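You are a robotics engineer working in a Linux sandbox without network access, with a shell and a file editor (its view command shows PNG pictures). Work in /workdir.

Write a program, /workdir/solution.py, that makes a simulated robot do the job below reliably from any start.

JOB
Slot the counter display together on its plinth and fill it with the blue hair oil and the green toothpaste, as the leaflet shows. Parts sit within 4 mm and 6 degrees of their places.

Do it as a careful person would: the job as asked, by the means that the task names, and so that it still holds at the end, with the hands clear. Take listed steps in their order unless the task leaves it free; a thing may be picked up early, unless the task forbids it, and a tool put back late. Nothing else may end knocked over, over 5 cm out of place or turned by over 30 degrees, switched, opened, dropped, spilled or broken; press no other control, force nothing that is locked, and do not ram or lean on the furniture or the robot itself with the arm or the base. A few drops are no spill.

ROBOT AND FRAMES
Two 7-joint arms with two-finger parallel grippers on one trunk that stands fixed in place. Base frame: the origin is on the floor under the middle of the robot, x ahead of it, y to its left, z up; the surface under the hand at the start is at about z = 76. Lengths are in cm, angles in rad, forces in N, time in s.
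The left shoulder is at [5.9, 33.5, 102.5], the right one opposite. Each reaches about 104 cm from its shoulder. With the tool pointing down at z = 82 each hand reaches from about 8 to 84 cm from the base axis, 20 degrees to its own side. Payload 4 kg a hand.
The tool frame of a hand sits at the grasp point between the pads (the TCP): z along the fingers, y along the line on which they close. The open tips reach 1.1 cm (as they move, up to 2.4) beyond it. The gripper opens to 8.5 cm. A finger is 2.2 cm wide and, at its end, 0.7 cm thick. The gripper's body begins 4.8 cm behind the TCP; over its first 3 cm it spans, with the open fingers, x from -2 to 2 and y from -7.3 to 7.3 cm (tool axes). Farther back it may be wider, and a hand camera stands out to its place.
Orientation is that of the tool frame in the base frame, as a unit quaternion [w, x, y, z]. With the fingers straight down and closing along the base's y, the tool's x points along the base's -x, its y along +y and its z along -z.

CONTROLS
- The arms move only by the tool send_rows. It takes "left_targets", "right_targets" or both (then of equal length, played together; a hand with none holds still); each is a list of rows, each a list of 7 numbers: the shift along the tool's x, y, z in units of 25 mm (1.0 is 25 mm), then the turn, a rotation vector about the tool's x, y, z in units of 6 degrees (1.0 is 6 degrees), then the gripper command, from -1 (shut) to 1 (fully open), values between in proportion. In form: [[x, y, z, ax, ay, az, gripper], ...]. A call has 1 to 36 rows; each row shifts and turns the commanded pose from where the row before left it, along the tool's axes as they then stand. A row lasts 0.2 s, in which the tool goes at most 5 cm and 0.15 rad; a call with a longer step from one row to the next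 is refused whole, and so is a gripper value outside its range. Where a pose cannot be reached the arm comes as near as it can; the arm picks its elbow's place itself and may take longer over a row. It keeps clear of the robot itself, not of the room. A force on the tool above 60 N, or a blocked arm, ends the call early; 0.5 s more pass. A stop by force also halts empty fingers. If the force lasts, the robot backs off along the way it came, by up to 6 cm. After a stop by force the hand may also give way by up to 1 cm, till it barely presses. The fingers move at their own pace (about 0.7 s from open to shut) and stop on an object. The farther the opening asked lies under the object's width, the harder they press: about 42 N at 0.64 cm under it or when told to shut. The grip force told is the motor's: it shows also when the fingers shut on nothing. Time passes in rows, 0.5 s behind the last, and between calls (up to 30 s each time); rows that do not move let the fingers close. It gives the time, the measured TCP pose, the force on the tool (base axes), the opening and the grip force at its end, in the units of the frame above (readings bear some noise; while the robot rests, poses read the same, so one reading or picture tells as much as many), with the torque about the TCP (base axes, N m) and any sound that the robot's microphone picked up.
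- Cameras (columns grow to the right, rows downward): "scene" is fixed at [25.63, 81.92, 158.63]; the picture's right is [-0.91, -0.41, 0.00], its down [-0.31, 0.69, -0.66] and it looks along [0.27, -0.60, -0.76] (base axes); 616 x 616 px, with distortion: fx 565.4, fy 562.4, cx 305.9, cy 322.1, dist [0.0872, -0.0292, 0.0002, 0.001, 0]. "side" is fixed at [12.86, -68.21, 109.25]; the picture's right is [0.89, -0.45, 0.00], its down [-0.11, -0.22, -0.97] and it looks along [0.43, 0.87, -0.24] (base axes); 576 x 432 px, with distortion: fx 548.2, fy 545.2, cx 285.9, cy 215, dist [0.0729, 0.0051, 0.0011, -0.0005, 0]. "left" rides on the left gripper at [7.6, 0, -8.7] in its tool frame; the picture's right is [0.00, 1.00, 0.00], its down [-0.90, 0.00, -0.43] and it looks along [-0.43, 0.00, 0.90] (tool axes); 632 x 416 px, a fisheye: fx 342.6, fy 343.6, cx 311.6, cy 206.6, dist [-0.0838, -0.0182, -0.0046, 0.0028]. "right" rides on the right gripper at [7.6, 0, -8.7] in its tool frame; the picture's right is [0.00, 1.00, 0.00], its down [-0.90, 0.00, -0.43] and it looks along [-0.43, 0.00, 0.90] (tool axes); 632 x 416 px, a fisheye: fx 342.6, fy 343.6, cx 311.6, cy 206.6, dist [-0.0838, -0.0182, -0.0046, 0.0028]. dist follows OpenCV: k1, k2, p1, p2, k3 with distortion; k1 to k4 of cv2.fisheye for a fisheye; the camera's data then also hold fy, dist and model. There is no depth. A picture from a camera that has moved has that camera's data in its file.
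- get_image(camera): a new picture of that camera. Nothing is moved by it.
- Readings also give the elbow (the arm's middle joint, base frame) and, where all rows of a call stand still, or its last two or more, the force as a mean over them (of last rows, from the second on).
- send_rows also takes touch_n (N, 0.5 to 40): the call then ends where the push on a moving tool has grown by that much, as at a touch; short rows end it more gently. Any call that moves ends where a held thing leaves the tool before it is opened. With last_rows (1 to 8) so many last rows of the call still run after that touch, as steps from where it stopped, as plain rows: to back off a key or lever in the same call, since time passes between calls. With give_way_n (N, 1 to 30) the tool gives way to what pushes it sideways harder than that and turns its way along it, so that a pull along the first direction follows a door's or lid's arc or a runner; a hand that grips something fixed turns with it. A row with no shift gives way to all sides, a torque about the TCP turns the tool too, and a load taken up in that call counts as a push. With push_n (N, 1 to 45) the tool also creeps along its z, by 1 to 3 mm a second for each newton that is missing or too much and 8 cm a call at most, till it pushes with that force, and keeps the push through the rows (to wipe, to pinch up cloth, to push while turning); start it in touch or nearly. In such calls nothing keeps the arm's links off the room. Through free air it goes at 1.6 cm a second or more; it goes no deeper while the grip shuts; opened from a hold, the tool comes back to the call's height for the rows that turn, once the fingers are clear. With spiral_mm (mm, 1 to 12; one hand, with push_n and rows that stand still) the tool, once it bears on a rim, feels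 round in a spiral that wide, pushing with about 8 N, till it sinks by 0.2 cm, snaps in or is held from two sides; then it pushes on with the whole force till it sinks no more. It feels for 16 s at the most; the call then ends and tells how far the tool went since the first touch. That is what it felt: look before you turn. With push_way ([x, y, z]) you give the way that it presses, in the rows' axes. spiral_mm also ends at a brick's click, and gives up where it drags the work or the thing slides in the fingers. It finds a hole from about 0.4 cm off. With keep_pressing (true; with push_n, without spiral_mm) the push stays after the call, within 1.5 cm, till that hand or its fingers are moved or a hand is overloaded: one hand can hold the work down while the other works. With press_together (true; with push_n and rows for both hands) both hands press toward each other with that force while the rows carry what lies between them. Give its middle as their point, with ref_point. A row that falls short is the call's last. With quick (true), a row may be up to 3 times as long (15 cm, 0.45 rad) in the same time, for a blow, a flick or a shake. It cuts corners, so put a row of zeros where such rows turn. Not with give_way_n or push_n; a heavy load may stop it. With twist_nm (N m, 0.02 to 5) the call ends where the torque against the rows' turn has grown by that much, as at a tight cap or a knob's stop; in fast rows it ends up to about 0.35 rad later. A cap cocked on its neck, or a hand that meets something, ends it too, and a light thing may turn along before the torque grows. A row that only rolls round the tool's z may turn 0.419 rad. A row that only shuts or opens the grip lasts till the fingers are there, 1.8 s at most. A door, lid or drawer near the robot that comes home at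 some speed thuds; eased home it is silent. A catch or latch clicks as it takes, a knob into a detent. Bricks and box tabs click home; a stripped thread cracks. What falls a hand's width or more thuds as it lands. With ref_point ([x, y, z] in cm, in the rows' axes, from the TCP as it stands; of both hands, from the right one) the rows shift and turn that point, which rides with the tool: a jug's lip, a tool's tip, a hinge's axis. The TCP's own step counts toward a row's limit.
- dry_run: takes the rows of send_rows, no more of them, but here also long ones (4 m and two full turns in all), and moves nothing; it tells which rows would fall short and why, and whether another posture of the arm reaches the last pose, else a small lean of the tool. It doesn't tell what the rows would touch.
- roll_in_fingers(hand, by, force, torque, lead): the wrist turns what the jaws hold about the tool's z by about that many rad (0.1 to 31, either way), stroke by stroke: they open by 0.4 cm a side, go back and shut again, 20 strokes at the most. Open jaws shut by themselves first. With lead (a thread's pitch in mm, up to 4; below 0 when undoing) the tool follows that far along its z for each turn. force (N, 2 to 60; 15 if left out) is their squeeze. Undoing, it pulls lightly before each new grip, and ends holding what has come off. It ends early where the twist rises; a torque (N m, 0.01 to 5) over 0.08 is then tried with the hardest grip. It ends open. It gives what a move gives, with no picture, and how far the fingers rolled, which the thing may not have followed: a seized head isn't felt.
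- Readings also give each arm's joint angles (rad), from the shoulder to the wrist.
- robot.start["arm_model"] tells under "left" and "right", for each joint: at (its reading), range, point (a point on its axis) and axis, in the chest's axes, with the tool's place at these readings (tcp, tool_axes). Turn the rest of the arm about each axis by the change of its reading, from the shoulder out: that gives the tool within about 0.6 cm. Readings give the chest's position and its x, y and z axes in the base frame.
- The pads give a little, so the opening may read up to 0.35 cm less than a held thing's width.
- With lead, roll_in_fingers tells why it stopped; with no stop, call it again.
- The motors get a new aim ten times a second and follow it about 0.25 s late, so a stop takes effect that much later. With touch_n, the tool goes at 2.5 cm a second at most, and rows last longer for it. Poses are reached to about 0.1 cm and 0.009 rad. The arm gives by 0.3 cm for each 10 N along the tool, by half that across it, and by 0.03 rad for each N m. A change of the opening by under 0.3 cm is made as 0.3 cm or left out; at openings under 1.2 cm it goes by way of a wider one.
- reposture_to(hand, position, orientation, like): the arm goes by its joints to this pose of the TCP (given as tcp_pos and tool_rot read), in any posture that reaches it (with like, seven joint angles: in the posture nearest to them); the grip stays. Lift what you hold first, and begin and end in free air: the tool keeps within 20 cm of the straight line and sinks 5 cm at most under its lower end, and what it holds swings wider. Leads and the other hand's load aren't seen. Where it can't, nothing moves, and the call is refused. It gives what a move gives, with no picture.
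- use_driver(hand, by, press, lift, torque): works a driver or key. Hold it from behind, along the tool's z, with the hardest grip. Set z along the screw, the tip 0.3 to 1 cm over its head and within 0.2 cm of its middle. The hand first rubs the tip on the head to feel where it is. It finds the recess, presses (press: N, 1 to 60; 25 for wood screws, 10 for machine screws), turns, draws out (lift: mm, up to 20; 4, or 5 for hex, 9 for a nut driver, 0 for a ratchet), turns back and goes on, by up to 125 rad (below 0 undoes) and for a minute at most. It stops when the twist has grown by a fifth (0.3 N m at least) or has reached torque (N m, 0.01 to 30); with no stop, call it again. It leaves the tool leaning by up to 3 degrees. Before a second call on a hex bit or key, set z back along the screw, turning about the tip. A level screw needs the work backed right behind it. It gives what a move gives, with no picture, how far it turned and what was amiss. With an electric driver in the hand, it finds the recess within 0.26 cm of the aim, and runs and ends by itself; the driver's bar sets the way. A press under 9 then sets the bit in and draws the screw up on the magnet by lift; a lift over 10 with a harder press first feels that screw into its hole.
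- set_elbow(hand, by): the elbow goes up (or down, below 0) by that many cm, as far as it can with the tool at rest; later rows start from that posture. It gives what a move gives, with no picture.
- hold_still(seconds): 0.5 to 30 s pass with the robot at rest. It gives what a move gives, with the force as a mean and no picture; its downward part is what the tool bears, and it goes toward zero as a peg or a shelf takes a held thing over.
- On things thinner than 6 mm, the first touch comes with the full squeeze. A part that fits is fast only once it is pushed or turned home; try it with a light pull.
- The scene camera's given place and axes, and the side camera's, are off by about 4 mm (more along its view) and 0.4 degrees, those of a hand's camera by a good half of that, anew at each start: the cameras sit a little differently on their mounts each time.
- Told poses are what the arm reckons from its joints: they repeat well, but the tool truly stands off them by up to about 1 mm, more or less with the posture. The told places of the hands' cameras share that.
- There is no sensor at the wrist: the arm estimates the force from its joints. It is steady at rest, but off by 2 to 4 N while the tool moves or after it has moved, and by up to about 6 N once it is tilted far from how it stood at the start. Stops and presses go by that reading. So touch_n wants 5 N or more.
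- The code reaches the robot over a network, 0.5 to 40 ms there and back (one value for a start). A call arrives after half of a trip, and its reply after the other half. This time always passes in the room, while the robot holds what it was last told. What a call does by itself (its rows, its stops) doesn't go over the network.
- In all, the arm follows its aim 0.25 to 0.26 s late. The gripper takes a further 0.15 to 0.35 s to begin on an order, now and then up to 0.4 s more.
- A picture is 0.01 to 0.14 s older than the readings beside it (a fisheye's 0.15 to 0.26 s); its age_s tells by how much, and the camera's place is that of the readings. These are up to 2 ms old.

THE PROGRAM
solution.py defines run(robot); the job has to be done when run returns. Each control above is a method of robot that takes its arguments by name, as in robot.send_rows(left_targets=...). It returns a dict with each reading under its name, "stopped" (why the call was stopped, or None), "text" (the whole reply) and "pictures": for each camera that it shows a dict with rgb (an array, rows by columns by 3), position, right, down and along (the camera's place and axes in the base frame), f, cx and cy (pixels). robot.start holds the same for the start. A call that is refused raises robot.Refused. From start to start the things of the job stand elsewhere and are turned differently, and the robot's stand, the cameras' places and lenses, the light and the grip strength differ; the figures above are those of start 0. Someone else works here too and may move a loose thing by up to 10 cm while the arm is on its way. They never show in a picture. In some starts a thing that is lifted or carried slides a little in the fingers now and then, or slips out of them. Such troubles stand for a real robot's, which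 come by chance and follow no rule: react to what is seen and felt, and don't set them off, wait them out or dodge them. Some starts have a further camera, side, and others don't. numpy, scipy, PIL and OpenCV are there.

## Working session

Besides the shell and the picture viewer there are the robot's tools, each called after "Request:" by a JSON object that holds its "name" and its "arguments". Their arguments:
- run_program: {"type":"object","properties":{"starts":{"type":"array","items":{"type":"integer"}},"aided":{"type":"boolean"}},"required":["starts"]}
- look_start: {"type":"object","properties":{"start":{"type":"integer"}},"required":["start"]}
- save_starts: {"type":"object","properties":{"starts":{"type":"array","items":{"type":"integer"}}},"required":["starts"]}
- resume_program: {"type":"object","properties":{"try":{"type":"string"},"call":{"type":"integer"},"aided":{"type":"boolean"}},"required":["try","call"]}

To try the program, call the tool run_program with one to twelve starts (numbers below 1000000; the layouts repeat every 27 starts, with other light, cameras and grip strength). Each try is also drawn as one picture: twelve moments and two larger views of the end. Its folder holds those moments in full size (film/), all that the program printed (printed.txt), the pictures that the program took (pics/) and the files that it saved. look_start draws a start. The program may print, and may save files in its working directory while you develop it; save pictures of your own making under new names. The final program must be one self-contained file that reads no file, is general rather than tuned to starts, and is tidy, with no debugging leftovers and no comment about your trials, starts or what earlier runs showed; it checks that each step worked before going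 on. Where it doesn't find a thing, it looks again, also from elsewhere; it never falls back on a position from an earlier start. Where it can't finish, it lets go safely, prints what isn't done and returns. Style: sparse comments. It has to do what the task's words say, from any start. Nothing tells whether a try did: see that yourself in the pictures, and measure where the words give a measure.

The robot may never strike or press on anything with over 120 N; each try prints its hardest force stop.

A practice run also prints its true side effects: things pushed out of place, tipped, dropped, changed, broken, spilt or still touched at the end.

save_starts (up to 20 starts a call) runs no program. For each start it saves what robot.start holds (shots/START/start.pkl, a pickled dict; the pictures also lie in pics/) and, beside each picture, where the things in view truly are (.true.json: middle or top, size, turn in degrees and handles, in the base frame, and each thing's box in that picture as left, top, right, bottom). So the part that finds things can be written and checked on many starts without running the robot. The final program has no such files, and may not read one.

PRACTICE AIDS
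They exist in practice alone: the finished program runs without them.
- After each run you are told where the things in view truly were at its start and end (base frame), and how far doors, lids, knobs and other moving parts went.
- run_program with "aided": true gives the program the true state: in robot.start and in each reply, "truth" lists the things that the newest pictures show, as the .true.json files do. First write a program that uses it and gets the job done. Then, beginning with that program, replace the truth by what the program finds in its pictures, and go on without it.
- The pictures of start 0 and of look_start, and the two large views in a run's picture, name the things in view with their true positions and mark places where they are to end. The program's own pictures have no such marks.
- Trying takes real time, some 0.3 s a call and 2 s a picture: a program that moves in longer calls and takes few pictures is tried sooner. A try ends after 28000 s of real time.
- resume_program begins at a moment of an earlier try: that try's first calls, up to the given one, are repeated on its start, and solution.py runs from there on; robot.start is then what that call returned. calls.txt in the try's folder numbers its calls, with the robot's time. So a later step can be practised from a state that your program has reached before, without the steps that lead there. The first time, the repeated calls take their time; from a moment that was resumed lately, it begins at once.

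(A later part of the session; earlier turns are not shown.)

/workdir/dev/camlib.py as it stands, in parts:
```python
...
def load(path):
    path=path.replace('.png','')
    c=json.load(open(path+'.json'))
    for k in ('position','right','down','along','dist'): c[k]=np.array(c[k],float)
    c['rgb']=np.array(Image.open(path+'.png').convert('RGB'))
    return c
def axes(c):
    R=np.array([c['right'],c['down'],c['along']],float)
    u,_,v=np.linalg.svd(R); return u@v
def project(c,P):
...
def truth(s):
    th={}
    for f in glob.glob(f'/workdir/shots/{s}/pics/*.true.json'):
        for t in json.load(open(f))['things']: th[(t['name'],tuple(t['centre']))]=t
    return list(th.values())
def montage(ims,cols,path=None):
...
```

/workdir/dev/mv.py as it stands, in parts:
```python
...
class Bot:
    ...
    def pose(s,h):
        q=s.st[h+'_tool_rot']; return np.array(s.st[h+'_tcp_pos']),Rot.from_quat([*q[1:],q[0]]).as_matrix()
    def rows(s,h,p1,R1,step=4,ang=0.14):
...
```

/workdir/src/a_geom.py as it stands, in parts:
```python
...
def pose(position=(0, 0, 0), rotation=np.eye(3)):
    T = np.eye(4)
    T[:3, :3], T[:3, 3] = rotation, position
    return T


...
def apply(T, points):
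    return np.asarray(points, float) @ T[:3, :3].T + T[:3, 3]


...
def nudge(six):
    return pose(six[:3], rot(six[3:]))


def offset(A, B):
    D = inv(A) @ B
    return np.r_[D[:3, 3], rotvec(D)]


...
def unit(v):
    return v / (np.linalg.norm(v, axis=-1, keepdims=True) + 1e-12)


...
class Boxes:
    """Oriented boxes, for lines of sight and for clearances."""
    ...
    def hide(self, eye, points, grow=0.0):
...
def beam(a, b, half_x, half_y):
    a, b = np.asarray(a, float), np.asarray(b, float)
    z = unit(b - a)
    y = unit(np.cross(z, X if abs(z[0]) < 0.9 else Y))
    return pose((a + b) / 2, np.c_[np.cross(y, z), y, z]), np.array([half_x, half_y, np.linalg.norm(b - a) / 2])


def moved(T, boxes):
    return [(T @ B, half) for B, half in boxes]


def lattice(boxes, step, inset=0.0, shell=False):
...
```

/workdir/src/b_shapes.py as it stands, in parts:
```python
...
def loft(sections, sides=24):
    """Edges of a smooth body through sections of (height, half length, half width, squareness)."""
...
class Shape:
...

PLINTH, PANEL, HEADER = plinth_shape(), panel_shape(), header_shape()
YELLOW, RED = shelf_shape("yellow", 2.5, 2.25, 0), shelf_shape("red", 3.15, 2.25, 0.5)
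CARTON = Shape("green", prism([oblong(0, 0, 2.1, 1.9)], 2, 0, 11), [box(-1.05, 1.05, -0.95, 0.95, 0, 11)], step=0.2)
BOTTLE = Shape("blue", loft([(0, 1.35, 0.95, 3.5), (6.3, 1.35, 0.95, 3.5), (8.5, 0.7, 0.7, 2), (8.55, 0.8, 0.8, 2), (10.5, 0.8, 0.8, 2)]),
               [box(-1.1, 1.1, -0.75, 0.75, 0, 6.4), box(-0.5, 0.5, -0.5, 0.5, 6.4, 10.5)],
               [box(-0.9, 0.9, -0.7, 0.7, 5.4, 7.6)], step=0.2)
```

View /workdir/pics/a.png

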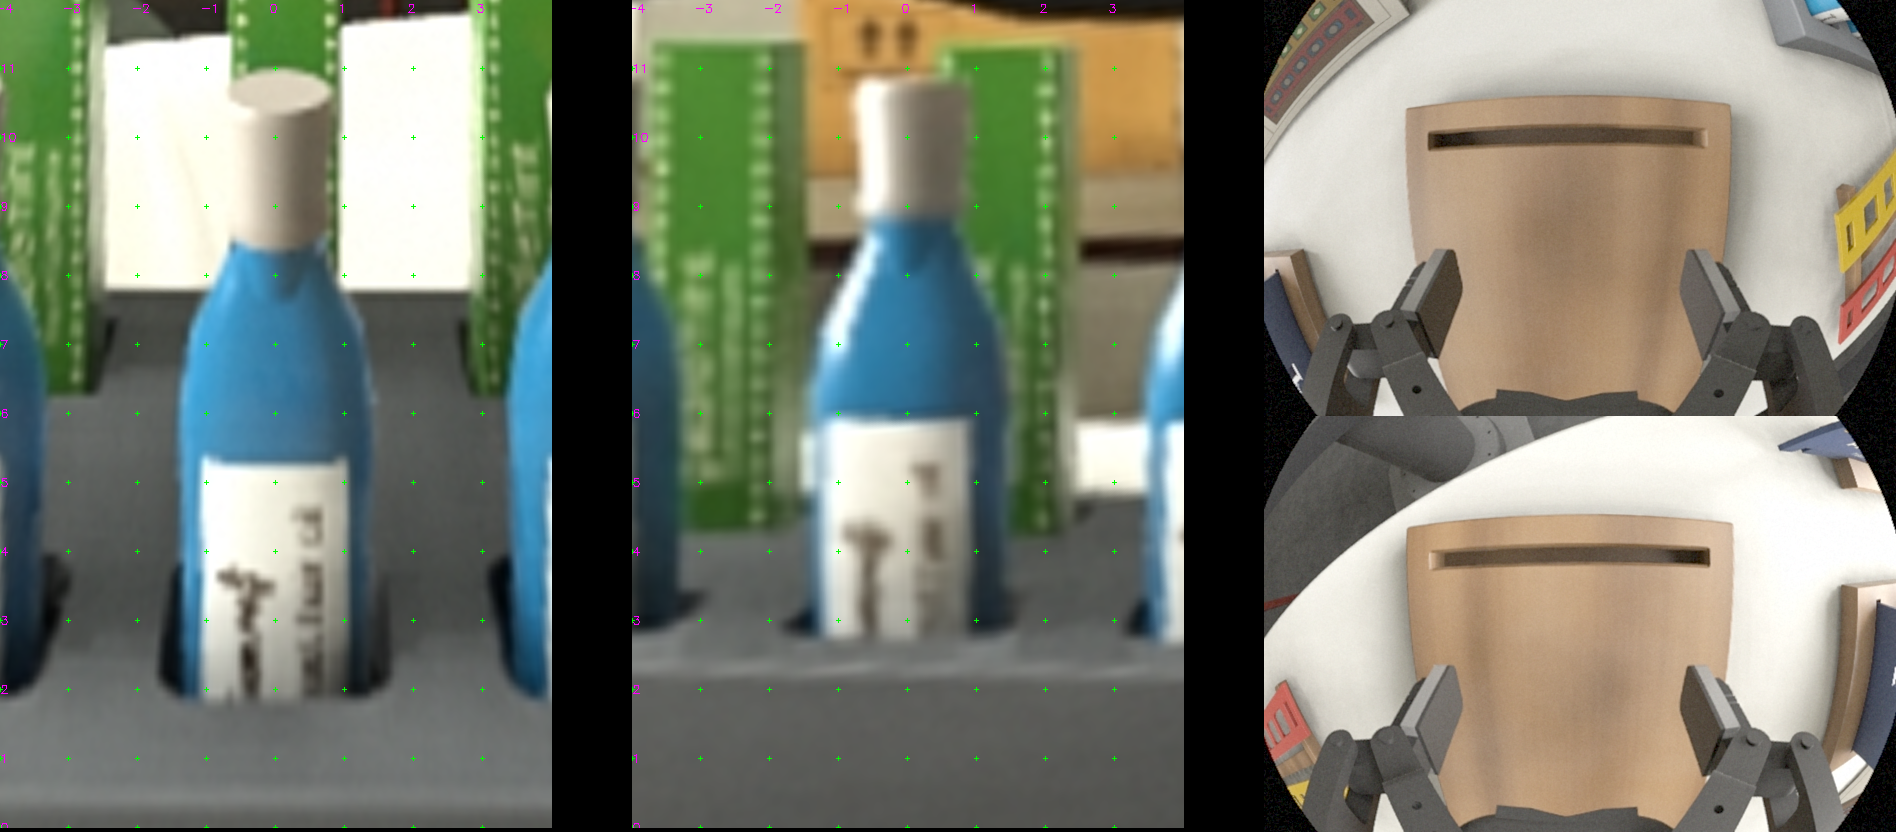

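```bash
cd /workdir; python3 - <<'E'
s=open('src/b_shapes.py').read()
i=s.index('BOTTLE = ')
s=s[:i]+'''BOTTLE = bottle_shape()

'''
s=s.replace('''PLINTH, PANEL, HEADER =''','''def bottle_shape():
    body = loft([(0, 1.35, 0.95, 3.5), (6.4, 1.35, 0.95, 3.5), (7.3, 1.18, 0.88, 3), (8.5, 0.66, 0.62, 2)])
    edges = [e for e in body if not (e[4] and e[0][2] > 1)] + loft([(8.55, 0.75, 0.75, 2), (10.5, 0.75, 0.75, 2)])
    edges += [(np.array([-0.7, s * 0.94, 5.8]), np.array([0.7, s * 0.94, 5.8]), s * Y, s * Y, True) for s in (-1, 1)]
    boxes = [box(-1.3, 1.3, -0.5, 0.5, 0, 6.4), box(-0.9, 0.9, -0.85, 0.85, 0, 6.6), box(-0.48, 0.48, -0.48, 0.48, 6.4, 10.5)]
    return Shape("blue", edges, boxes, [box(-0.9, 0.9, -0.7, 0.7, 5.4, 7.6)], step=0.2)


PLINTH, PANEL, HEADER =''')
open('src/b_shapes.py','w').write(s)
E
cat > dev/common.py <<'E'
import sys,glob,json,pickle
sys.path.insert(0,'/workdir/dev')
import camlib
from camlib import load,montage,truth
from PIL import Image
for _f in sorted(glob.glob('/workdir/src/*.py')): exec(compile(open(_f).read(),_f,'exec'))
NAMES={'display plinth':PLINTH,'blue side panel':PANEL,'red shelf':RED,'yellow shelf':YELLOW,'header card':HEADER,'blue hair oil bottle':BOTTLE,'green toothpaste carton':CARTON}
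SN={PLINTH:'plinth',PANEL:'panel',RED:'red',YELLOW:'yellow',HEADER:'header',BOTTLE:'bottle',CARTON:'carton'}
def tpose(t): return pose([*t['centre'][:2],t['foot_top_z'][0]],rot(Z*t['yaw']*DEG))
np.set_printoptions(precision=3,suppress=True,linewidth=170)
E
cat > /tmp/a.py <<'E'
exec(open('/workdir/dev/common.py').read())
from collections import defaultdict
D=defaultdict(list);W=[]
for s in range(27):
    for cam in('scene','side','left','right'):
        c=load(f'shots/{s}/pics/000_{cam}'); im=cv2.GaussianBlur(c['rgb'].astype(np.float32),(0,0),0.7)
        def samp(im,P):
            q=(P-c['position'])@c['along']; uv=np.round(camlib.project(c,P)).astype(int)
            ok=(q>0)&(uv[:,0]>0)&(uv[:,1]>0)&(uv[:,0]<im.shape[1])&(uv[:,1]<im.shape[0]-(150 if c['model']=='fisheye' else 0))
            return im[uv[ok,1],uv[ok,0]]
        t=samp(im,lattice([box(38,72,-25,55,76,76)],1.5)); t=t[t.min(1)>=np.percentile(t.min(1),60)]; w=np.median(t,0);W.append(w)
        hsv=cv2.cvtColor((im/w).astype(np.float32),cv2.COLOR_RGB2HSV)
        for t in truth(s):
            sh=NAMES[t['name']]; p=samp(hsv,apply(tpose(t),sh.paint))
            if len(p)>len(sh.paint)*.8:
                if sh.colour in('red','wood'): p[:,0]=(p[:,0]+180)%360-180
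                D[sh.colour,c['model']].append(np.median(p,0))
W=np.array(W);print(np.percentile(W[:,1],[0,10,50,90,100]),np.percentile(W[:,0]/W[:,2],[0,10,50,90,100]))
for k in sorted(D):
    a=np.array(D[k]); print(k,len(a),*[np.round(np.percentile(a[:,i],[3,15,50,85,97]),2 if i else 0) for i in range(3)])
E
python3 /tmp/a.py; python3 -c "
import sys; sys.path.insert(0,'dev')
from camlib import *
montage([cv2.resize(load(f'shots/{s}/pics/000_left')['rgb'][::-1,::-1],None,fx=.62,fy=.62,interpolation=cv2.INTER_AREA) for s in range(2,27)],5,'pics/a.png')"
```

```text
[109.673 176.005 220.67  250.103 254.729] [0.798 1.001 1.062 1.176 1.331]
('blue', 'fisheye') 150 [202. 205. 206. 208. 209.] [0.33 0.46 0.58 0.67 0.7 ] [0.36 0.42 0.58 0.8  0.93]
('blue', 'radial') 270 [203. 205. 207. 210. 216.] [0.1  0.35 0.56 0.66 0.74] [0.31 0.37 0.58 0.8  1.1 ]
('green', 'fisheye') 28 [ 98. 100. 103. 106. 111.] [0.35 0.37 0.43 0.46 0.48] [0.32 0.33 0.36 0.46 0.55]
('green', 'radial') 270 [ 87. 100. 104. 115. 202.] [0.27 0.35 0.43 0.48 0.52] [0.31 0.35 0.46 0.73 0.97]
('navy', 'fisheye') 73 [221. 225. 228. 235. 245.] [0.1  0.13 0.28 0.42 0.45] [0.18 0.22 0.28 0.48 0.64]
('navy', 'radial') 162 [217. 223. 225. 228. 234.] [0.13 0.23 0.42 0.56 0.59] [0.19 0.23 0.41 0.6  0.76]
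('red', 'fisheye') 53 [1. 2. 3. 4. 6.] [0.49 0.55 0.64 0.71 0.74] [0.78 0.83 0.86 0.94 0.98]
('red', 'radial') 54 [-9.  0.  3.  4.  5.] [0.17 0.19 0.59 0.67 0.71] [0.57 0.69 0.79 0.92 0.99]
('wood', 'fisheye') 48 [ 6. 18. 27. 29. 57.] [0.03 0.06 0.2  0.46 0.48] [0.69 0.73 0.91 1.   1.02]
('wood', 'radial') 54 [-129.  -11.   27.   27.   29.] [0.02 0.07 0.4  0.46 0.48] [0.66 0.69 0.77 1.01 1.16]
('yellow', 'fisheye') 54 [44. 44. 46. 48. 51.] [0.44 0.57 0.69 0.75 0.8 ] [0.91 0.95 0.98 1.   1.05]
('yellow', 'radial') 54 [40. 43. 44. 45. 48.] [0.23 0.33 0.66 0.75 0.8 ] [0.54 0.76 0.93 1.03 1.13]
```

View /workdir/pics/a.png

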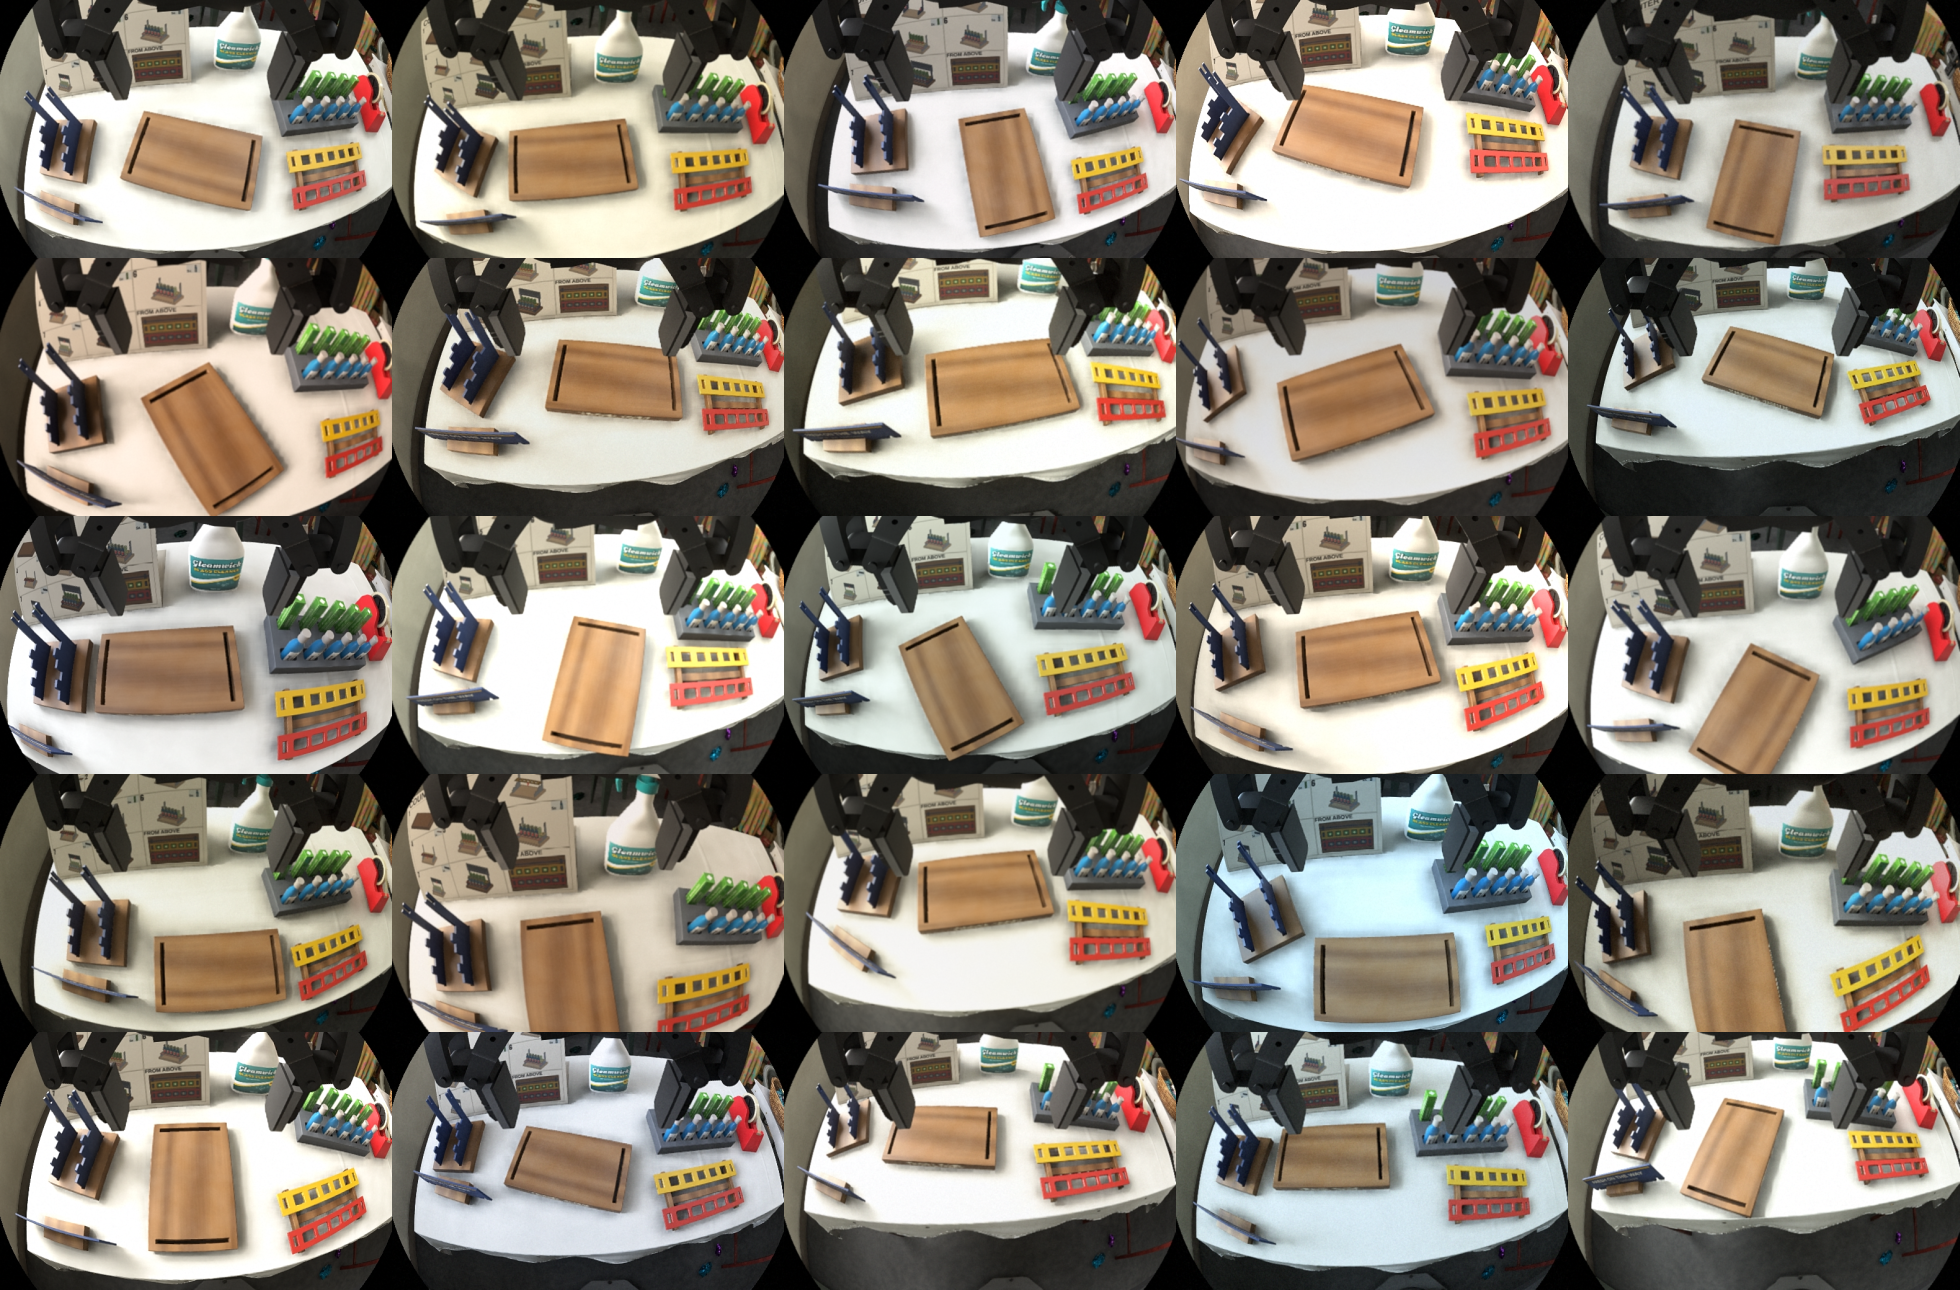

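```bash
cd /workdir; cat > src/c_hand.py <<'E'

# ---------------------------------------------------------------- the robot's own shape

WRIST = 31.0                      # from the TCP back to the wrist
LENS = np.array([7.6, 0, -8.7])
DOWN = np.diag([-1.0, 1, -1])


def tip(width):
    return np.sqrt(5.7 ** 2 - (width / 2 - 0.5) ** 2) - 3.26


def finger_boxes(width):
    y, z = width / 2, tip(width)
    boxes = []
    for s in (-1, 1):
        boxes += [box(-1.1, 1.1, s * y, s * (y + 0.7), z - 3.75, z),
                  box(-0.8, 0.8, s * (y + 0.7), s * (y + 1.3), z - 4.3, z - 0.6),
                  box(-1.4, 1.4, s * (y + 0.2), s * (y + 3.1), z - 5.7, z - 4.2),
                  beam((0, s * (y + 0.9), z - 5.2), (0, s * 1.3, -8.4), 1.9, 0.6),
                  beam((0, s * (y + 2.6), z - 5.3), (0, s * 6.3, z - 10), 1.2, 0.6)]
    return boxes + [box(-1.6, 1.6, -3, 3, -6.5, -5), box(-2, 2, -5, 5, -10, -6.5)]


BODY_BOXES = [box(-3.7, 3.7, -3.7, 3.7, -15, -9.5), box(-4, 4, -4, 4, -WRIST - 3, -15), box(0, 8, -4.7, 4.7, -19, -14.5),
              box(6.3, 10, -1.5, 1.5, -12.3, -8.1), box(3, 8, -0.8, 0.8, -14, -10.7), box(-5.6, -3.3, -1.6, 1.6, -12, -8.3)]


def tool_pose(readings, hand):
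    w, *xyz = readings[hand + "_tool_rot"]
    return pose(readings[hand + "_tcp_pos"], Rotation.from_quat([*xyz, w]).as_matrix())


def shoulder(hand):
    return np.array([5.9, 33.5 if hand == "left" else -33.5, 102.5])


def arm_boxes(readings, hand):
    T, elbow = tool_pose(readings, hand), np.array(readings[hand + "_elbow"])
    links = [beam(shoulder(hand) - 30 * Z, shoulder(hand), 6, 6), beam(shoulder(hand), elbow, 6.5, 6.5),
             beam(elbow, apply(T, -WRIST * Z), 6, 6), (pose(elbow), np.full(3, 6.5))]
    return moved(T, finger_boxes(readings[hand + "_width"]) + BODY_BOXES) + links

E
cat > src/d_vision.py <<'E'

# ---------------------------------------------------------------- pictures

# hue and its tolerance in degrees, saturation from and to, greatest brightness against the table cloth
COLOURS = {"red": (2, 11, 0.15, 0.4, 2), "wood": (26, 11, 0.12, 0.3, 2), "yellow": (47, 9, 0.2, 0.45, 2),
           "green": (102, 25, 0.14, 0.3, 2), "teal": (178, 14, 0.25, 0.5, 2), "blue": (204, 10, 0.22, 0.45, 2),
           "navy": (229, 17, 0.06, 0.25, 0.85)}


def ramp(value, lo, hi):
    return np.clip((value - lo) / (hi - lo), 0, 1)


def sample(image, uv):
    uv = uv.astype(np.float32)
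    return cv2.remap(image, uv[..., 0], uv[..., 1], cv2.INTER_LINEAR, borderMode=cv2.BORDER_REPLICATE)


class Unknown:
    """A pose to be estimated, and its spread about where it is expected, along and about its own axes."""

    def __init__(self, T, spread):
        self.T, self.expected, self.spread = T.copy(), T.copy(), np.maximum(spread, 1e-5)


class View:
    """A picture. The camera truly stands at its told place, moved by its mount's error and by the arm's."""

    def __init__(self, name, picture, mount, readings):
        self.name, self.data, self.mount = name, picture, mount
        u, _, v = np.linalg.svd(np.c_[picture["right"], picture["down"], picture["along"]])
        self.told = pose(picture["position"], u @ v)
        self.sag = Unknown(np.eye(4), np.repeat([0.05, 0.0015], 3))
        self.focal = np.array([picture["f"], picture.get("fy", picture["f"])])
        self.centre = np.array([picture["cx"], picture["cy"]])
        self.size = np.array(picture["rgb"].shape[1::-1])
        boxes = []
        for hand in HANDS:
            own = moved(tool_pose(readings, hand), finger_boxes(readings[hand + "_width"]))
            boxes += own if hand == name else arm_boxes(readings, hand)
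        self.robot = Boxes(boxes)
        self.image = cv2.GaussianBlur(np.asarray(picture["rgb"], np.float32), (0, 0), 0.6)
        self.slopes = [cv2.Scharr(self.image, -1, dx, 1 - dx) / 32 for dx in (1, 0)]
        self.hsv = cv2.cvtColor(cv2.GaussianBlur(self.image, (0, 0), 0.5) / self.white(), cv2.COLOR_RGB2HSV)
        self.maps = {}

    @property
    def T(self):
        return self.told @ self.mount.T @ self.sag.T

    def white(self):
        uv, seen = self.project(lattice([box(35, 75, -30, 60, TABLE, TABLE)], 1.0))
        cloth = self.at(self.image, uv[seen]) if seen.sum() > 100 else self.image[::8, ::8].reshape(-1, 3)
        return np.maximum(np.median(cloth[cloth.min(1) >= np.percentile(cloth.min(1), 75)], 0), 30)

    def at(self, image, uv):
        uv = np.clip(np.round(uv), 0, self.size - 1).astype(int)
        return image[uv[..., 1], uv[..., 0]]

    def colour(self, name):
        if name not in self.maps:
            hue, tolerance, pale, full, bright = COLOURS[name]
            off = np.abs((self.hsv[..., 0] - hue + 180) % 360 - 180)
            self.maps[name] = (ramp(off, 1.4 * tolerance, 0.7 * tolerance) * ramp(self.hsv[..., 1], pale, full)
                               * ramp(self.hsv[..., 2], bright + 0.2, bright) * ramp(self.hsv[..., 2], 0.04, 0.12))
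        return self.maps[name]

    def project(self, points):
        q = apply(inv(self.T), points)
        k = np.r_[self.data.get("dist", []), np.zeros(5)]
        r = np.hypot(q[..., 0], q[..., 1]) + 1e-9
        angle = np.arctan2(r, q[..., 2])
        if self.data.get("model") == "fisheye":
            a2 = angle ** 2
            flat = q[..., :2] * (angle * (1 + a2 * (k[0] + a2 * (k[1] + a2 * (k[2] + a2 * k[3])))) / r)[..., None]
        else:
            x, y = (q[..., i] / np.maximum(q[..., 2], 1e-3) for i in (0, 1))
            r2 = x * x + y * y
            gain = 1 + r2 * (k[0] + r2 * (k[1] + r2 * k[4]))
            flat = np.stack([x * gain + 2 * k[2] * x * y + k[3] * (r2 + 2 * x * x),
                             y * gain + k[2] * (r2 + 2 * y * y) + 2 * k[3] * x * y], -1)
        uv = flat * self.focal + self.centre
        return uv, (angle < 0.98) & (uv > 3).all(-1) & (uv < self.size - 4).all(-1)

    def sees(self, points, others=None):
        uv, seen = self.project(points)
        eye = self.T[:3, 3]
        seen[seen] = ~self.robot.hide(eye, points[seen], 0.15)
        if others is not None:
            seen[seen] = ~others.hide(eye, points[seen], 0.08)
        return uv, seen


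class Outline:
    """The edges of a shape that a view should show, and what the picture holds across each of them."""

    def __init__(self, view, shape, T, others, reach):
        self.view = view
        eye = apply(inv(T), view.T[:3, 3])
        sight = unit(eye - shape.points)
        front1, front2 = ((sight * n).sum(1) > 0 for n in (shape.n1, shape.n2))
        i = np.flatnonzero((front1 != front2) | (shape.sharp & front1))
        i = i[~shape.solid.hide(eye, shape.points[i], -0.03)]
        uv, seen = view.sees(apply(T, shape.points[i]), others)
        i, self.uv = i[seen], uv[seen]
        self.local, self.count = shape.points[i], len(i)
        if self.count < 8:
            return
        self.points = apply(T, self.local)
        jacobian = np.stack([view.project(self.points + 0.01 * a)[0] - self.uv for a in (X, Y, Z)], -1) / 0.01
        along = np.einsum("nij,nj->ni", jacobian, shape.along[i] @ T[:3, :3].T)
        outward = np.einsum("nij,nj->ni", jacobian, (shape.n1[i] + shape.n2[i]) @ T[:3, :3].T)
        normal = unit(along[:, ::-1] * [1, -1])
        self.normal = normal * np.where((normal * outward).sum(1) < 0, -1, 1)[:, None]
        self.gain = np.einsum("ni,nij->nj", self.normal, jacobian)
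        beside = self.points + 2.5 * self.gain / (self.gain ** 2).sum(1, keepdims=True)
        self.rim = (front1 != front2)[i] & ~shape.solid.hide(eye, eye + 3 * (apply(inv(T), beside) - eye))
        self.weight = np.minimum(np.linalg.norm(along, axis=1) / 3, 1) * np.where(self.rim, 1, 0.5)
        self.steps = np.arange(-reach, reach + 0.1, 0.5)
        across = self.uv[:, None] + self.steps[:, None] * self.normal[:, None]
        slope = sum(sample(s, across) * self.normal[:, None, k, None] for k, s in enumerate(view.slopes))
        tint = slope - slope.mean(-1, keepdims=True)
        self.contrast = np.sqrt((slope ** 2).mean(-1) + 3 * (tint ** 2).mean(-1))
        paint = sample(view.colour(shape.colour), across)
        falls = -ndimage.gaussian_filter1d(paint, 2.5, axis=1, order=1, mode="nearest") * 6
        self.merit = self.contrast / (self.contrast + 12) + 0.6 * falls * self.rim[:, None]

    def motion(self, T, points):
        """Pixels across each edge for each unit of shift and turn in the frame T."""
        gain = self.gain @ T[:3, :3]
        return np.c_[gain, np.cross(apply(inv(T), points), gain)]

    def match(self, width):
        c = self.contrast
        peak = (c[:, 1:-1] >= c[:, :-2]) & (c[:, 1:-1] > c[:, 2:]) & (c[:, 1:-1] > 2.5)
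        worth = peak * np.maximum(self.merit[:, 1:-1], 0.01) * np.exp(-0.5 * (self.steps[1:-1] / width) ** 2)
        rows, k = np.arange(self.count), worth.argmax(1) + 1
        before, at, after = (c[rows, np.clip(k + d, 0, c.shape[1] - 1)] for d in (-2, 0, 2))
        self.miss = self.steps[k] + np.clip((after - before) / (2 * np.maximum(2 * at - before - after, 1e-3)), -0.5, 0.5)
        self.found = self.uv + self.miss[:, None] * self.normal
        self.trust = peak[rows, k - 1] * ramp(at, 2, 9)


class Body(Unknown):
    """Things that are fitted to the pictures as one rigid whole."""

    def __init__(self, things, spread, frame=None):
        super().__init__(things[0].T if frame is None else frame, np.array(spread, float))
        self.members = [(thing, inv(self.T) @ thing.T) for thing in things]
        self.support, self.shown, self.error = 0.0, 0.0, self.spread

    def put(self, T):
        self.T = T
        for thing, place in self.members:
            thing.T = T @ place

    def outlines(self, views, scene, reach):
        out = []
        for thing, _ in self.members:
            if thing.shape.colour is None:
                continue
            others = Boxes(b for other in scene if other is not thing for b in other.boxes())
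            lines = [Outline(view, thing.shape, thing.T, others, reach) for view in views]
            out += [(thing, line) for line in lines if line.count >= 8]
        return out

    def grope(self, views, scene, rng):
        """Finds the best overlap of edges within the spread, by sampling from coarse to fine."""
        mean, root = offset(self.expected, self.T) / self.spread, np.eye(6) * 1.3
        for _ in range(2):
            start = mean
            lines = [line for _, line in self.outlines(views, scene, 24)]
            if not lines:
                return
            motion = np.vstack([line.motion(self.T, line.points) for line in lines]) * self.spread
            merit = np.vstack([line.merit * line.weight[:, None] for line in lines]).astype(np.float32)
            weight = np.concatenate([line.weight for line in lines])
            some = rng.permutation(len(motion))[:700]
            motion, merit = motion[some], merit[some] / weight[some].sum()
            last = merit.shape[1] - 1
            for _ in range(5):
                blur = np.clip(0.6 * np.sqrt(((motion @ root) ** 2).sum(1).mean()), 0.5, 4)
                table = ndimage.gaussian_filter1d(merit, blur, axis=1)
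                table[:, [0, -1]] = 0
                tries = mean + rng.standard_normal((700, 6)) @ root.T
                cells = np.clip((2 * (tries - start) @ motion.T + last / 2 + 0.5).astype(np.int32), 0, last)
                score = table.ravel()[cells + np.arange(len(some)) * (last + 1)].sum(1) - 0.003 * (tries ** 2).sum(1)
                best = tries[np.argsort(-score)[:35]]
                mean = best[:12].mean(0)
                root = np.linalg.cholesky((best - mean).T @ (best - mean) / len(best) + 1e-6 * np.eye(6))
            self.put(self.expected @ nudge(mean * self.spread))


def adjust(matches, unknowns, scale):
    """Robust least squares over bodies and cameras; gives the covariance."""
    slot = {id(u): slice(6 * k, 6 * k + 6) for k, u in enumerate(unknowns)}
    stiffness = np.concatenate([u.spread for u in unknowns]) ** -2.0
    for _ in range(3):
        H = np.diag(stiffness)
        g = -stiffness * np.concatenate([offset(u.expected, u.T) for u in unknowns])
        for body, thing, line in matches:
            points = apply(thing.T, line.local)
            miss = ((line.found - line.view.project(points)[0]) * line.normal).sum(1)
            weight = line.weight * line.trust / (1 + (miss / scale) ** 2) ** 2
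            camera = -line.motion(line.view.T, points)
            terms = [(slot[id(u)], J) for u, J in ((body, line.motion(body.T, points)), (line.view.mount, camera),
                                                   (line.view.sag, camera)) if id(u) in slot]
            for a, Ja in terms:
                g[a] += Ja.T @ (weight * miss)
                for b, Jb in terms:
                    H[a, b] += (Ja.T * weight) @ Jb
        step = np.linalg.solve(H, g)
        for u in unknowns:
            u.T = u.T @ nudge(step[slot[id(u)]])
            if isinstance(u, Body):
                u.put(u.T)
    return np.linalg.inv(H)


def settle(bodies, views, scene, cameras=(), widths=(2.0, 1.3, 1.0)):
    """Draws the bodies, and the given camera errors, to the nearest edges, and notes how well they then fit."""
    def matches(width):
        found = [(body, thing, line) for body in bodies for thing, line in body.outlines(views, scene, 6)]
        for _, _, line in found:
            line.match(width)
        return found

    for width in widths:
        error = np.sqrt(np.diag(adjust(matches(width), [*bodies, *cameras], width)))
    final = matches(1.0)
    for k, body in enumerate(bodies):
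        lines = [line for owner, _, line in final if owner is body]
        body.error = error[6 * k:6 * k + 6]
        body.shown = sum((line.weight * line.rim).sum() for line in lines)
        hits = sum((line.weight * line.rim * line.trust * ramp(np.abs(line.miss), 1.5, 0.7)).sum() for line in lines)
        body.support = hits / (body.shown + 2)


class Thing:
    def __init__(self, name, shape, T=None):
        self.name, self.shape, self.T = name, shape, T

    def boxes(self):
        return [] if self.T is None else moved(self.T, self.shape.boxes)

    @property
    def middle(self):
        return apply(self.T, self.shape.middle)

E
cat >> dev/common.py <<'E'
def overlay(view,things,scene=None,k=2,crop=True):
    im=cv2.resize(np.asarray(view.data['rgb']),None,fx=k,fy=k,interpolation=cv2.INTER_CUBIC); allp=[]
    for t in things:
        if t.T is None or t.shape.colour is None: continue
        l=Outline(view,t.shape,t.T,Boxes(b for o in (scene or things) if o is not t for b in o.boxes()),4)
        if l.count<8: continue
        l.match(1.0); allp.append(l.uv)
        for p,m,tr in zip(l.uv,l.miss,l.trust):
            cv2.circle(im,tuple(np.round(((p+.5)*k-.5)*16).astype(int)),12,(0,255,0) if abs(m)<1 and tr>.3 else (255,0,255),-1,cv2.LINE_AA,4)
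    if crop and allp:
        p=np.vstack(allp)*k; a=np.maximum(p.min(0)-30,0).astype(int); b=(p.max(0)+30).astype(int); im=im[a[1]:b[1],a[0]:b[0]]
    return im[::-1,::-1] if view.name in HANDS else im
E
cat > dev/cal0.py <<'E'
exec(open('/workdir/dev/common.py').read())
import time
st=pickle.load(open('shots/0/start.pkl','rb'))
mounts={h:Unknown(np.eye(4),np.repeat([.25,.005],3)) for h in HANDS}
def told(c): return pose(c['position'],camlib.axes(c).T)
nom={h:inv(tool_pose(st,h))@told(st['pictures'][h]) for h in HANDS}
def V(run,n):
    h=n.split('_')[1]; c=load(f'runs/00{run}_start0/pics/{n}'); r=dict(st); T=told(c)@inv(nom[h])
    r[h+'_tcp_pos']=T[:3,3]; q=Rotation.from_matrix(T[:3,:3]).as_quat(); r[h+'_tool_rot']=[q[3],*q[:3]]
    v=View(h,c,mounts[h],r); v.tag=f'{run}{n}'; return v
views=[V(4,n) for n in('023_left','025_left','027_left','030_left','032_left','035_left','039_right','042_right','044_right','046_right','048_right')]
views+=[V(5,n) for n in('051_left','054_left','056_left','058_left','061_left','063_left','065_left','068_left','070_left','072_left','074_left','077_right','079_right','089_right')]
VV={v.tag:v for v in views}
things=[Thing(t['name'],NAMES[t['name']],tpose(t)) for t in truth(0)]
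class Fix:
    colour=None
    def __init__(s,b): s.boxes=[b]
def mid(sh): 
    a=[t for t in things if t.shape in sh]; return pose([*np.mean([t.T[:2,3] for t in a],0),76],a[0].T[:3,:3])
fix=[Thing('',Fix(box(-7,7,-7.5,7.5,0,2.2)),mid([PANEL])),Thing('',Fix(box(-6,6,-2,2,0,2.2)),mid([HEADER])),Thing('',Fix(box(-13,13,-5.5,5.5,0,3.4)),mid([BOTTLE,CARTON]))]
scene=things+fix
rng=np.random.default_rng(0);t0=time.time()
bodies=[Body([t],[.3,.3,.2,.003,.003,.03]) for t in things]
M=[]
for b in bodies:
    t=b.members[0][0]
    if t.shape not in(PLINTH,RED,YELLOW): continue
    for v in views:
        o=Body([t],[.4,.4,.3,.005,.005,.015]); o.grope([v],scene,rng); settle([o],[v],scene)
        if o.shown>60 and o.support>.5:
            for _,l in o.outlines([v],scene,4): l.match(1.); M.append((b,t,l))
        o.put(o.expected)
cams=list(mounts.values())+[v.sag for v in views]
for s in(10,4,2): adjust(M,bodies+cams,s)
print(len(M),time.time()-t0,[offset(np.eye(4),m.T)*[1,1,1,57,57,57] for m in mounts.values()])
settle(bodies,views,scene,cams)
print(time.time()-t0,[offset(np.eye(4),m.T)*[1,1,1,57,57,57] for m in mounts.values()])
if __name__=='__main__':
  for b in bodies: print(b.members[0][0].name[:12],offset(b.expected,b.T)*[1,1,1,57,57,57],round(b.support,2))
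  print(np.std([offset(np.eye(4),v.sag.T)*[1,1,1,57,57,57] for v in views],0))
  montage([overlay(VV[n],things,scene,1.5,False) for n in('4025_left','5070_left','4044_right','5089_right')],2,'pics/a.png')
E
python3 dev/cal0.py
```

```text
45 5.8792407512664795 [array([ 0.235,  0.325, -0.27 , -0.299, -0.132, -0.045]), array([ 0.025,  0.036, -0.159,  0.078, -0.046, -0.354])]
10.199114084243774 [array([ 0.22 ,  0.253, -0.14 , -0.366, -0.154,  0.013]), array([ 0.03 , -0.144, -0.047, -0.132, -0.103, -0.311])]
display plin [ 0.069  0.023 -0.049  0.268  0.039  0.403] 0.92
blue side pa [-0.179 -0.174  0.046 -0.098  0.047  0.355] 0.81
blue side pa [-0.116 -0.122  0.057 -0.093 -0.128 -0.032] 0.9
red shelf [ 0.119 -0.032  0.016  0.021 -0.077  0.262] 0.91
yellow shelf [ 0.118  0.025  0.034 -0.133 -0.089  0.311] 0.88
header card [-0.109 -0.194 -0.067 -0.048 -0.068  0.497] 0.89
blue hair oi [-0.023  0.057  0.004 -0.079  0.083 -0.674] 0.72
green toothp [-0.056  0.097 -0.021  0.028  0.022 -0.895] 0.89
blue hair oi [ 0.022  0.048  0.028 -0.097  0.004 -0.32 ] 0.73
green toothp [-0.025  0.085 -0.048  0.009 -0.003 -0.385] 0.82
blue hair oi [ 0.058  0.047  0.019 -0.123  0.051  0.963] 0.7
green toothp [ 0.014  0.091 -0.031  0.039  0.007 -0.866] 0.82
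blue hair oi [ 0.101  0.1    0.037 -0.143 -0.031  3.137] 0.78
green toothp [ 0.065  0.175 -0.031  0.    -0.044 -0.093] 0.83
blue hair oi [ 0.148  0.099 -0.    -0.159 -0.052  2.846] 0.82
green toothp [ 0.125  0.158 -0.057 -0.057 -0.076 -0.214] 0.8
[0.054 0.08  0.08  0.192 0.132 0.186]
```

View /workdir/pics/a.png

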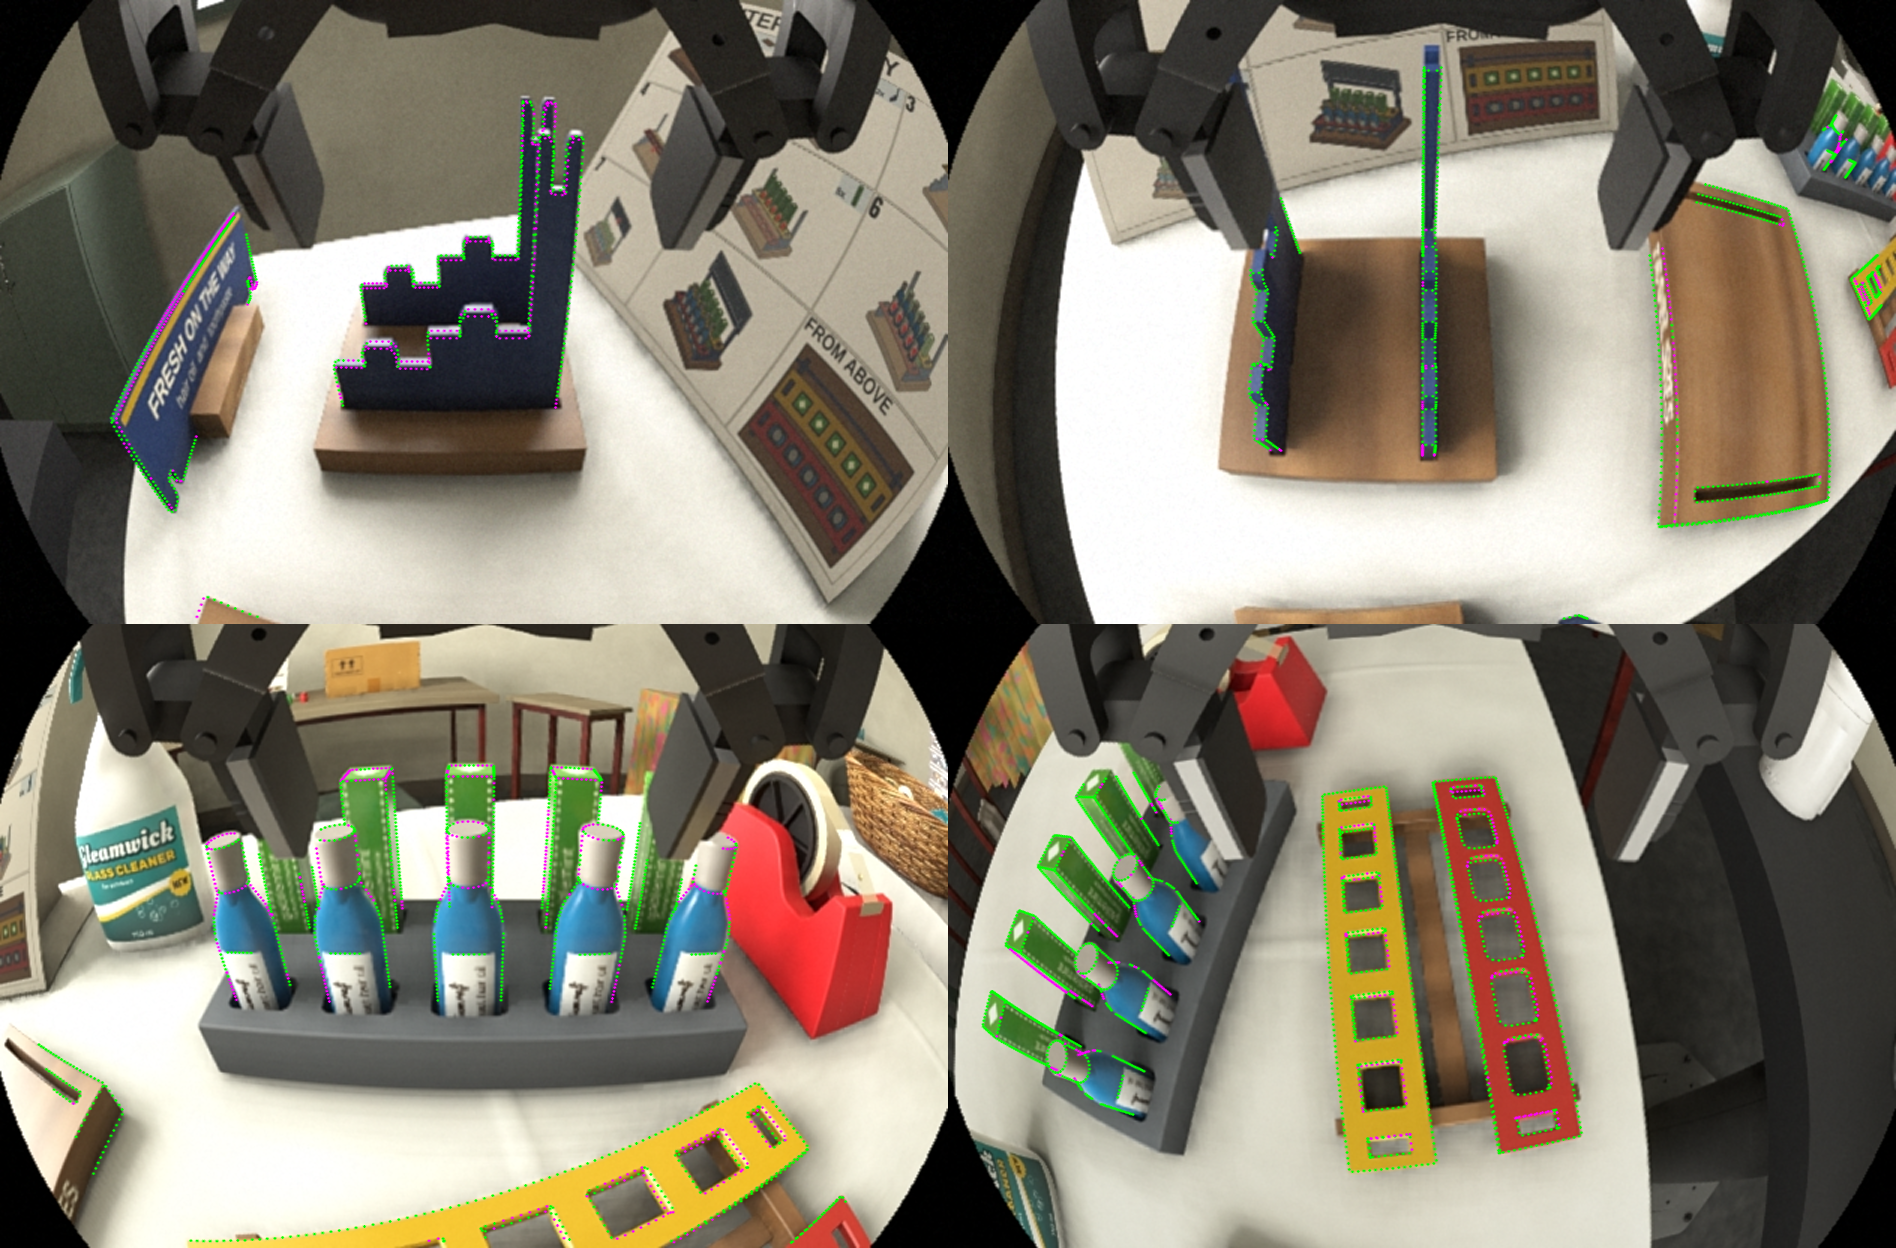

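```bash
cd /workdir; cat > /tmp/a.py <<'E'
__name__='x'
exec(open('/workdir/dev/cal0.py').read())
K=np.array([1,1,1,57,57,57])
for n in('048_right','051_right','053_right','062_right'):
    v=V(4,n); 
    for w in(2,1,1):
        M=[(b,t,l) for b in bodies for t,l in b.outlines([v],scene,6)]
        for m in M: m[2].match(w)
        adjust(M,[v.sag],w)
    print(n,v.told[:3,3],offset(np.eye(4),v.sag.T)*K)
def matches(w=1.2):
    M=[(b,t,l) for b in bodies for t,l in b.outlines(views,scene,6)]
    for m in M: m[2].match(w)
    return M
un=bodies+cams; slot={id(u):6*k for k,u in enumerate(un)}; n=6*len(un)
tot=np.zeros(10)
for it in range(5):
    M=matches()
    sp=np.r_[np.concatenate([u.spread for u in un]),[.01,.01,3,3,.02]*2]**-2.
    H=np.diag(sp); g=-sp*np.r_[np.concatenate([offset(u.expected,u.T) for u in un]),tot]; e=0;ws=0
    for b,t,l in M:
        v=l.view; J=np.zeros((l.count,n+10)); c=-l.motion(v.T,l.points)
        for u,j in((b,l.motion(b.T,l.points)),(v.mount,c),(v.sag,c)): J[:,slot[id(u)]:slot[id(u)]+6]=j
        d=l.uv-v.centre; k=n+5*HANDS.index(v.name)
        J[:,k:k+2]=d*l.normal; J[:,k+2:k+4]=l.normal; J[:,k+4]=(d*l.normal).sum(1)*(d**2).sum(1)/342**2
        w=l.weight*l.trust/(1+l.miss**2)**2; H+=(J.T*w)@J; g+=J.T@(w*l.miss); e+=(w*l.miss**2).sum(); ws+=w.sum()
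    s=np.linalg.solve(H,g); tot+=s[n:]
    for u in un:
        u.T=u.T@nudge(s[slot[id(u)]:][:6])
        if isinstance(u,Body): u.put(u.T)
    for v in views:
        q=s[n+5*HANDS.index(v.name):][:5]; v.focal=v.focal*(1+q[:2]); v.centre=v.centre+q[2:4]; v.data['dist'][0]+=q[4]
    print(it,np.sqrt(e/ws),ws,np.round(tot,4).tolist())
print(np.sqrt(np.diag(np.linalg.inv(H)))[n:])
print([offset(np.eye(4),m.T)*K for m in mounts.values()]);print(np.std([offset(np.eye(4),v.sag.T)*K for v in views],0))
for b in bodies[:8]: print(b.members[0][0].name[:12],offset(b.expected,b.T)*K)
E
python3 /tmp/a.py
```

```text
45 6.2598302364349365 [array([ 0.235,  0.325, -0.27 , -0.299, -0.132, -0.045]), array([ 0.025,  0.036, -0.159,  0.078, -0.046, -0.354])]
11.07586932182312 [array([ 0.22 ,  0.253, -0.14 , -0.366, -0.154,  0.013]), array([ 0.03 , -0.144, -0.047, -0.132, -0.103, -0.311])]
048_right [ 58.16 -11.   110.02] [ 0.107  0.071 -0.144  0.031  0.296  0.083]
051_right [ 58.13 -10.94 110.08] [ 0.016  0.051  0.01  -0.061  0.009 -0.019]
053_right [ 58.13 -10.92 110.03] [ 0.011  0.045  0.012 -0.067  0.008 -0.016]
062_right [ 58.13 -10.92 110.03] [ 0.014  0.045  0.012 -0.065  0.004 -0.016]
0 0.414255328824603 13896.173835780846 [0.0024, 0.0028, 0.334, 0.378, -0.002, -0.0019, -0.0015, 0.1201, 0.992, 0.0014]
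1 0.4127993215399702 13950.841767392392 [0.0031, 0.0036, 0.4623, 0.5076, -0.0022, -0.0025, -0.0018, 0.2022, 1.3258, 0.0013]
2 0.4105831895401154 14003.759932813156 [0.0034, 0.004, 0.524, 0.6089, -0.0023, -0.0027, -0.0019, 0.2344, 1.4528, 0.0013]
3 0.4093224972168266 14027.875809824325 [0.0035, 0.0043, 0.5528, 0.6791, -0.0023, -0.0028, -0.0019, 0.2511, 1.5086, 0.0012]
4 0.4087121126634416 14039.951900702561 [0.0036, 0.0044, 0.5665, 0.7313, -0.0023, -0.0027, -0.0019, 0.2593, 1.5409, 0.0012]
[0.001 0.001 0.24  0.21  0.001 0.001 0.001 0.348 0.385 0.001]
[array([ 0.198,  0.238, -0.233, -0.532, -0.017,  0.002]), array([ 0.035, -0.126,  0.033, -0.336, -0.087, -0.227])]
[0.053 0.079 0.072 0.189 0.131 0.187]
display plin [ 0.059  0.021 -0.056  0.246 -0.015  0.431]
blue side pa [-0.169 -0.178  0.056 -0.073  0.018  0.368]
blue side pa [-0.116 -0.125  0.068 -0.092 -0.096  0.019]
red shelf [ 0.111 -0.031  0.009 -0.032 -0.026  0.187]
yellow shelf [ 0.121  0.019  0.019 -0.17  -0.047  0.216]
header card [-0.091 -0.192 -0.054  0.048 -0.051  0.537]
blue hair oi [-0.015  0.079 -0.002 -0.095  0.15  -0.54 ]
green toothp [-0.043  0.132 -0.051  0.032  0.03  -0.852]
```

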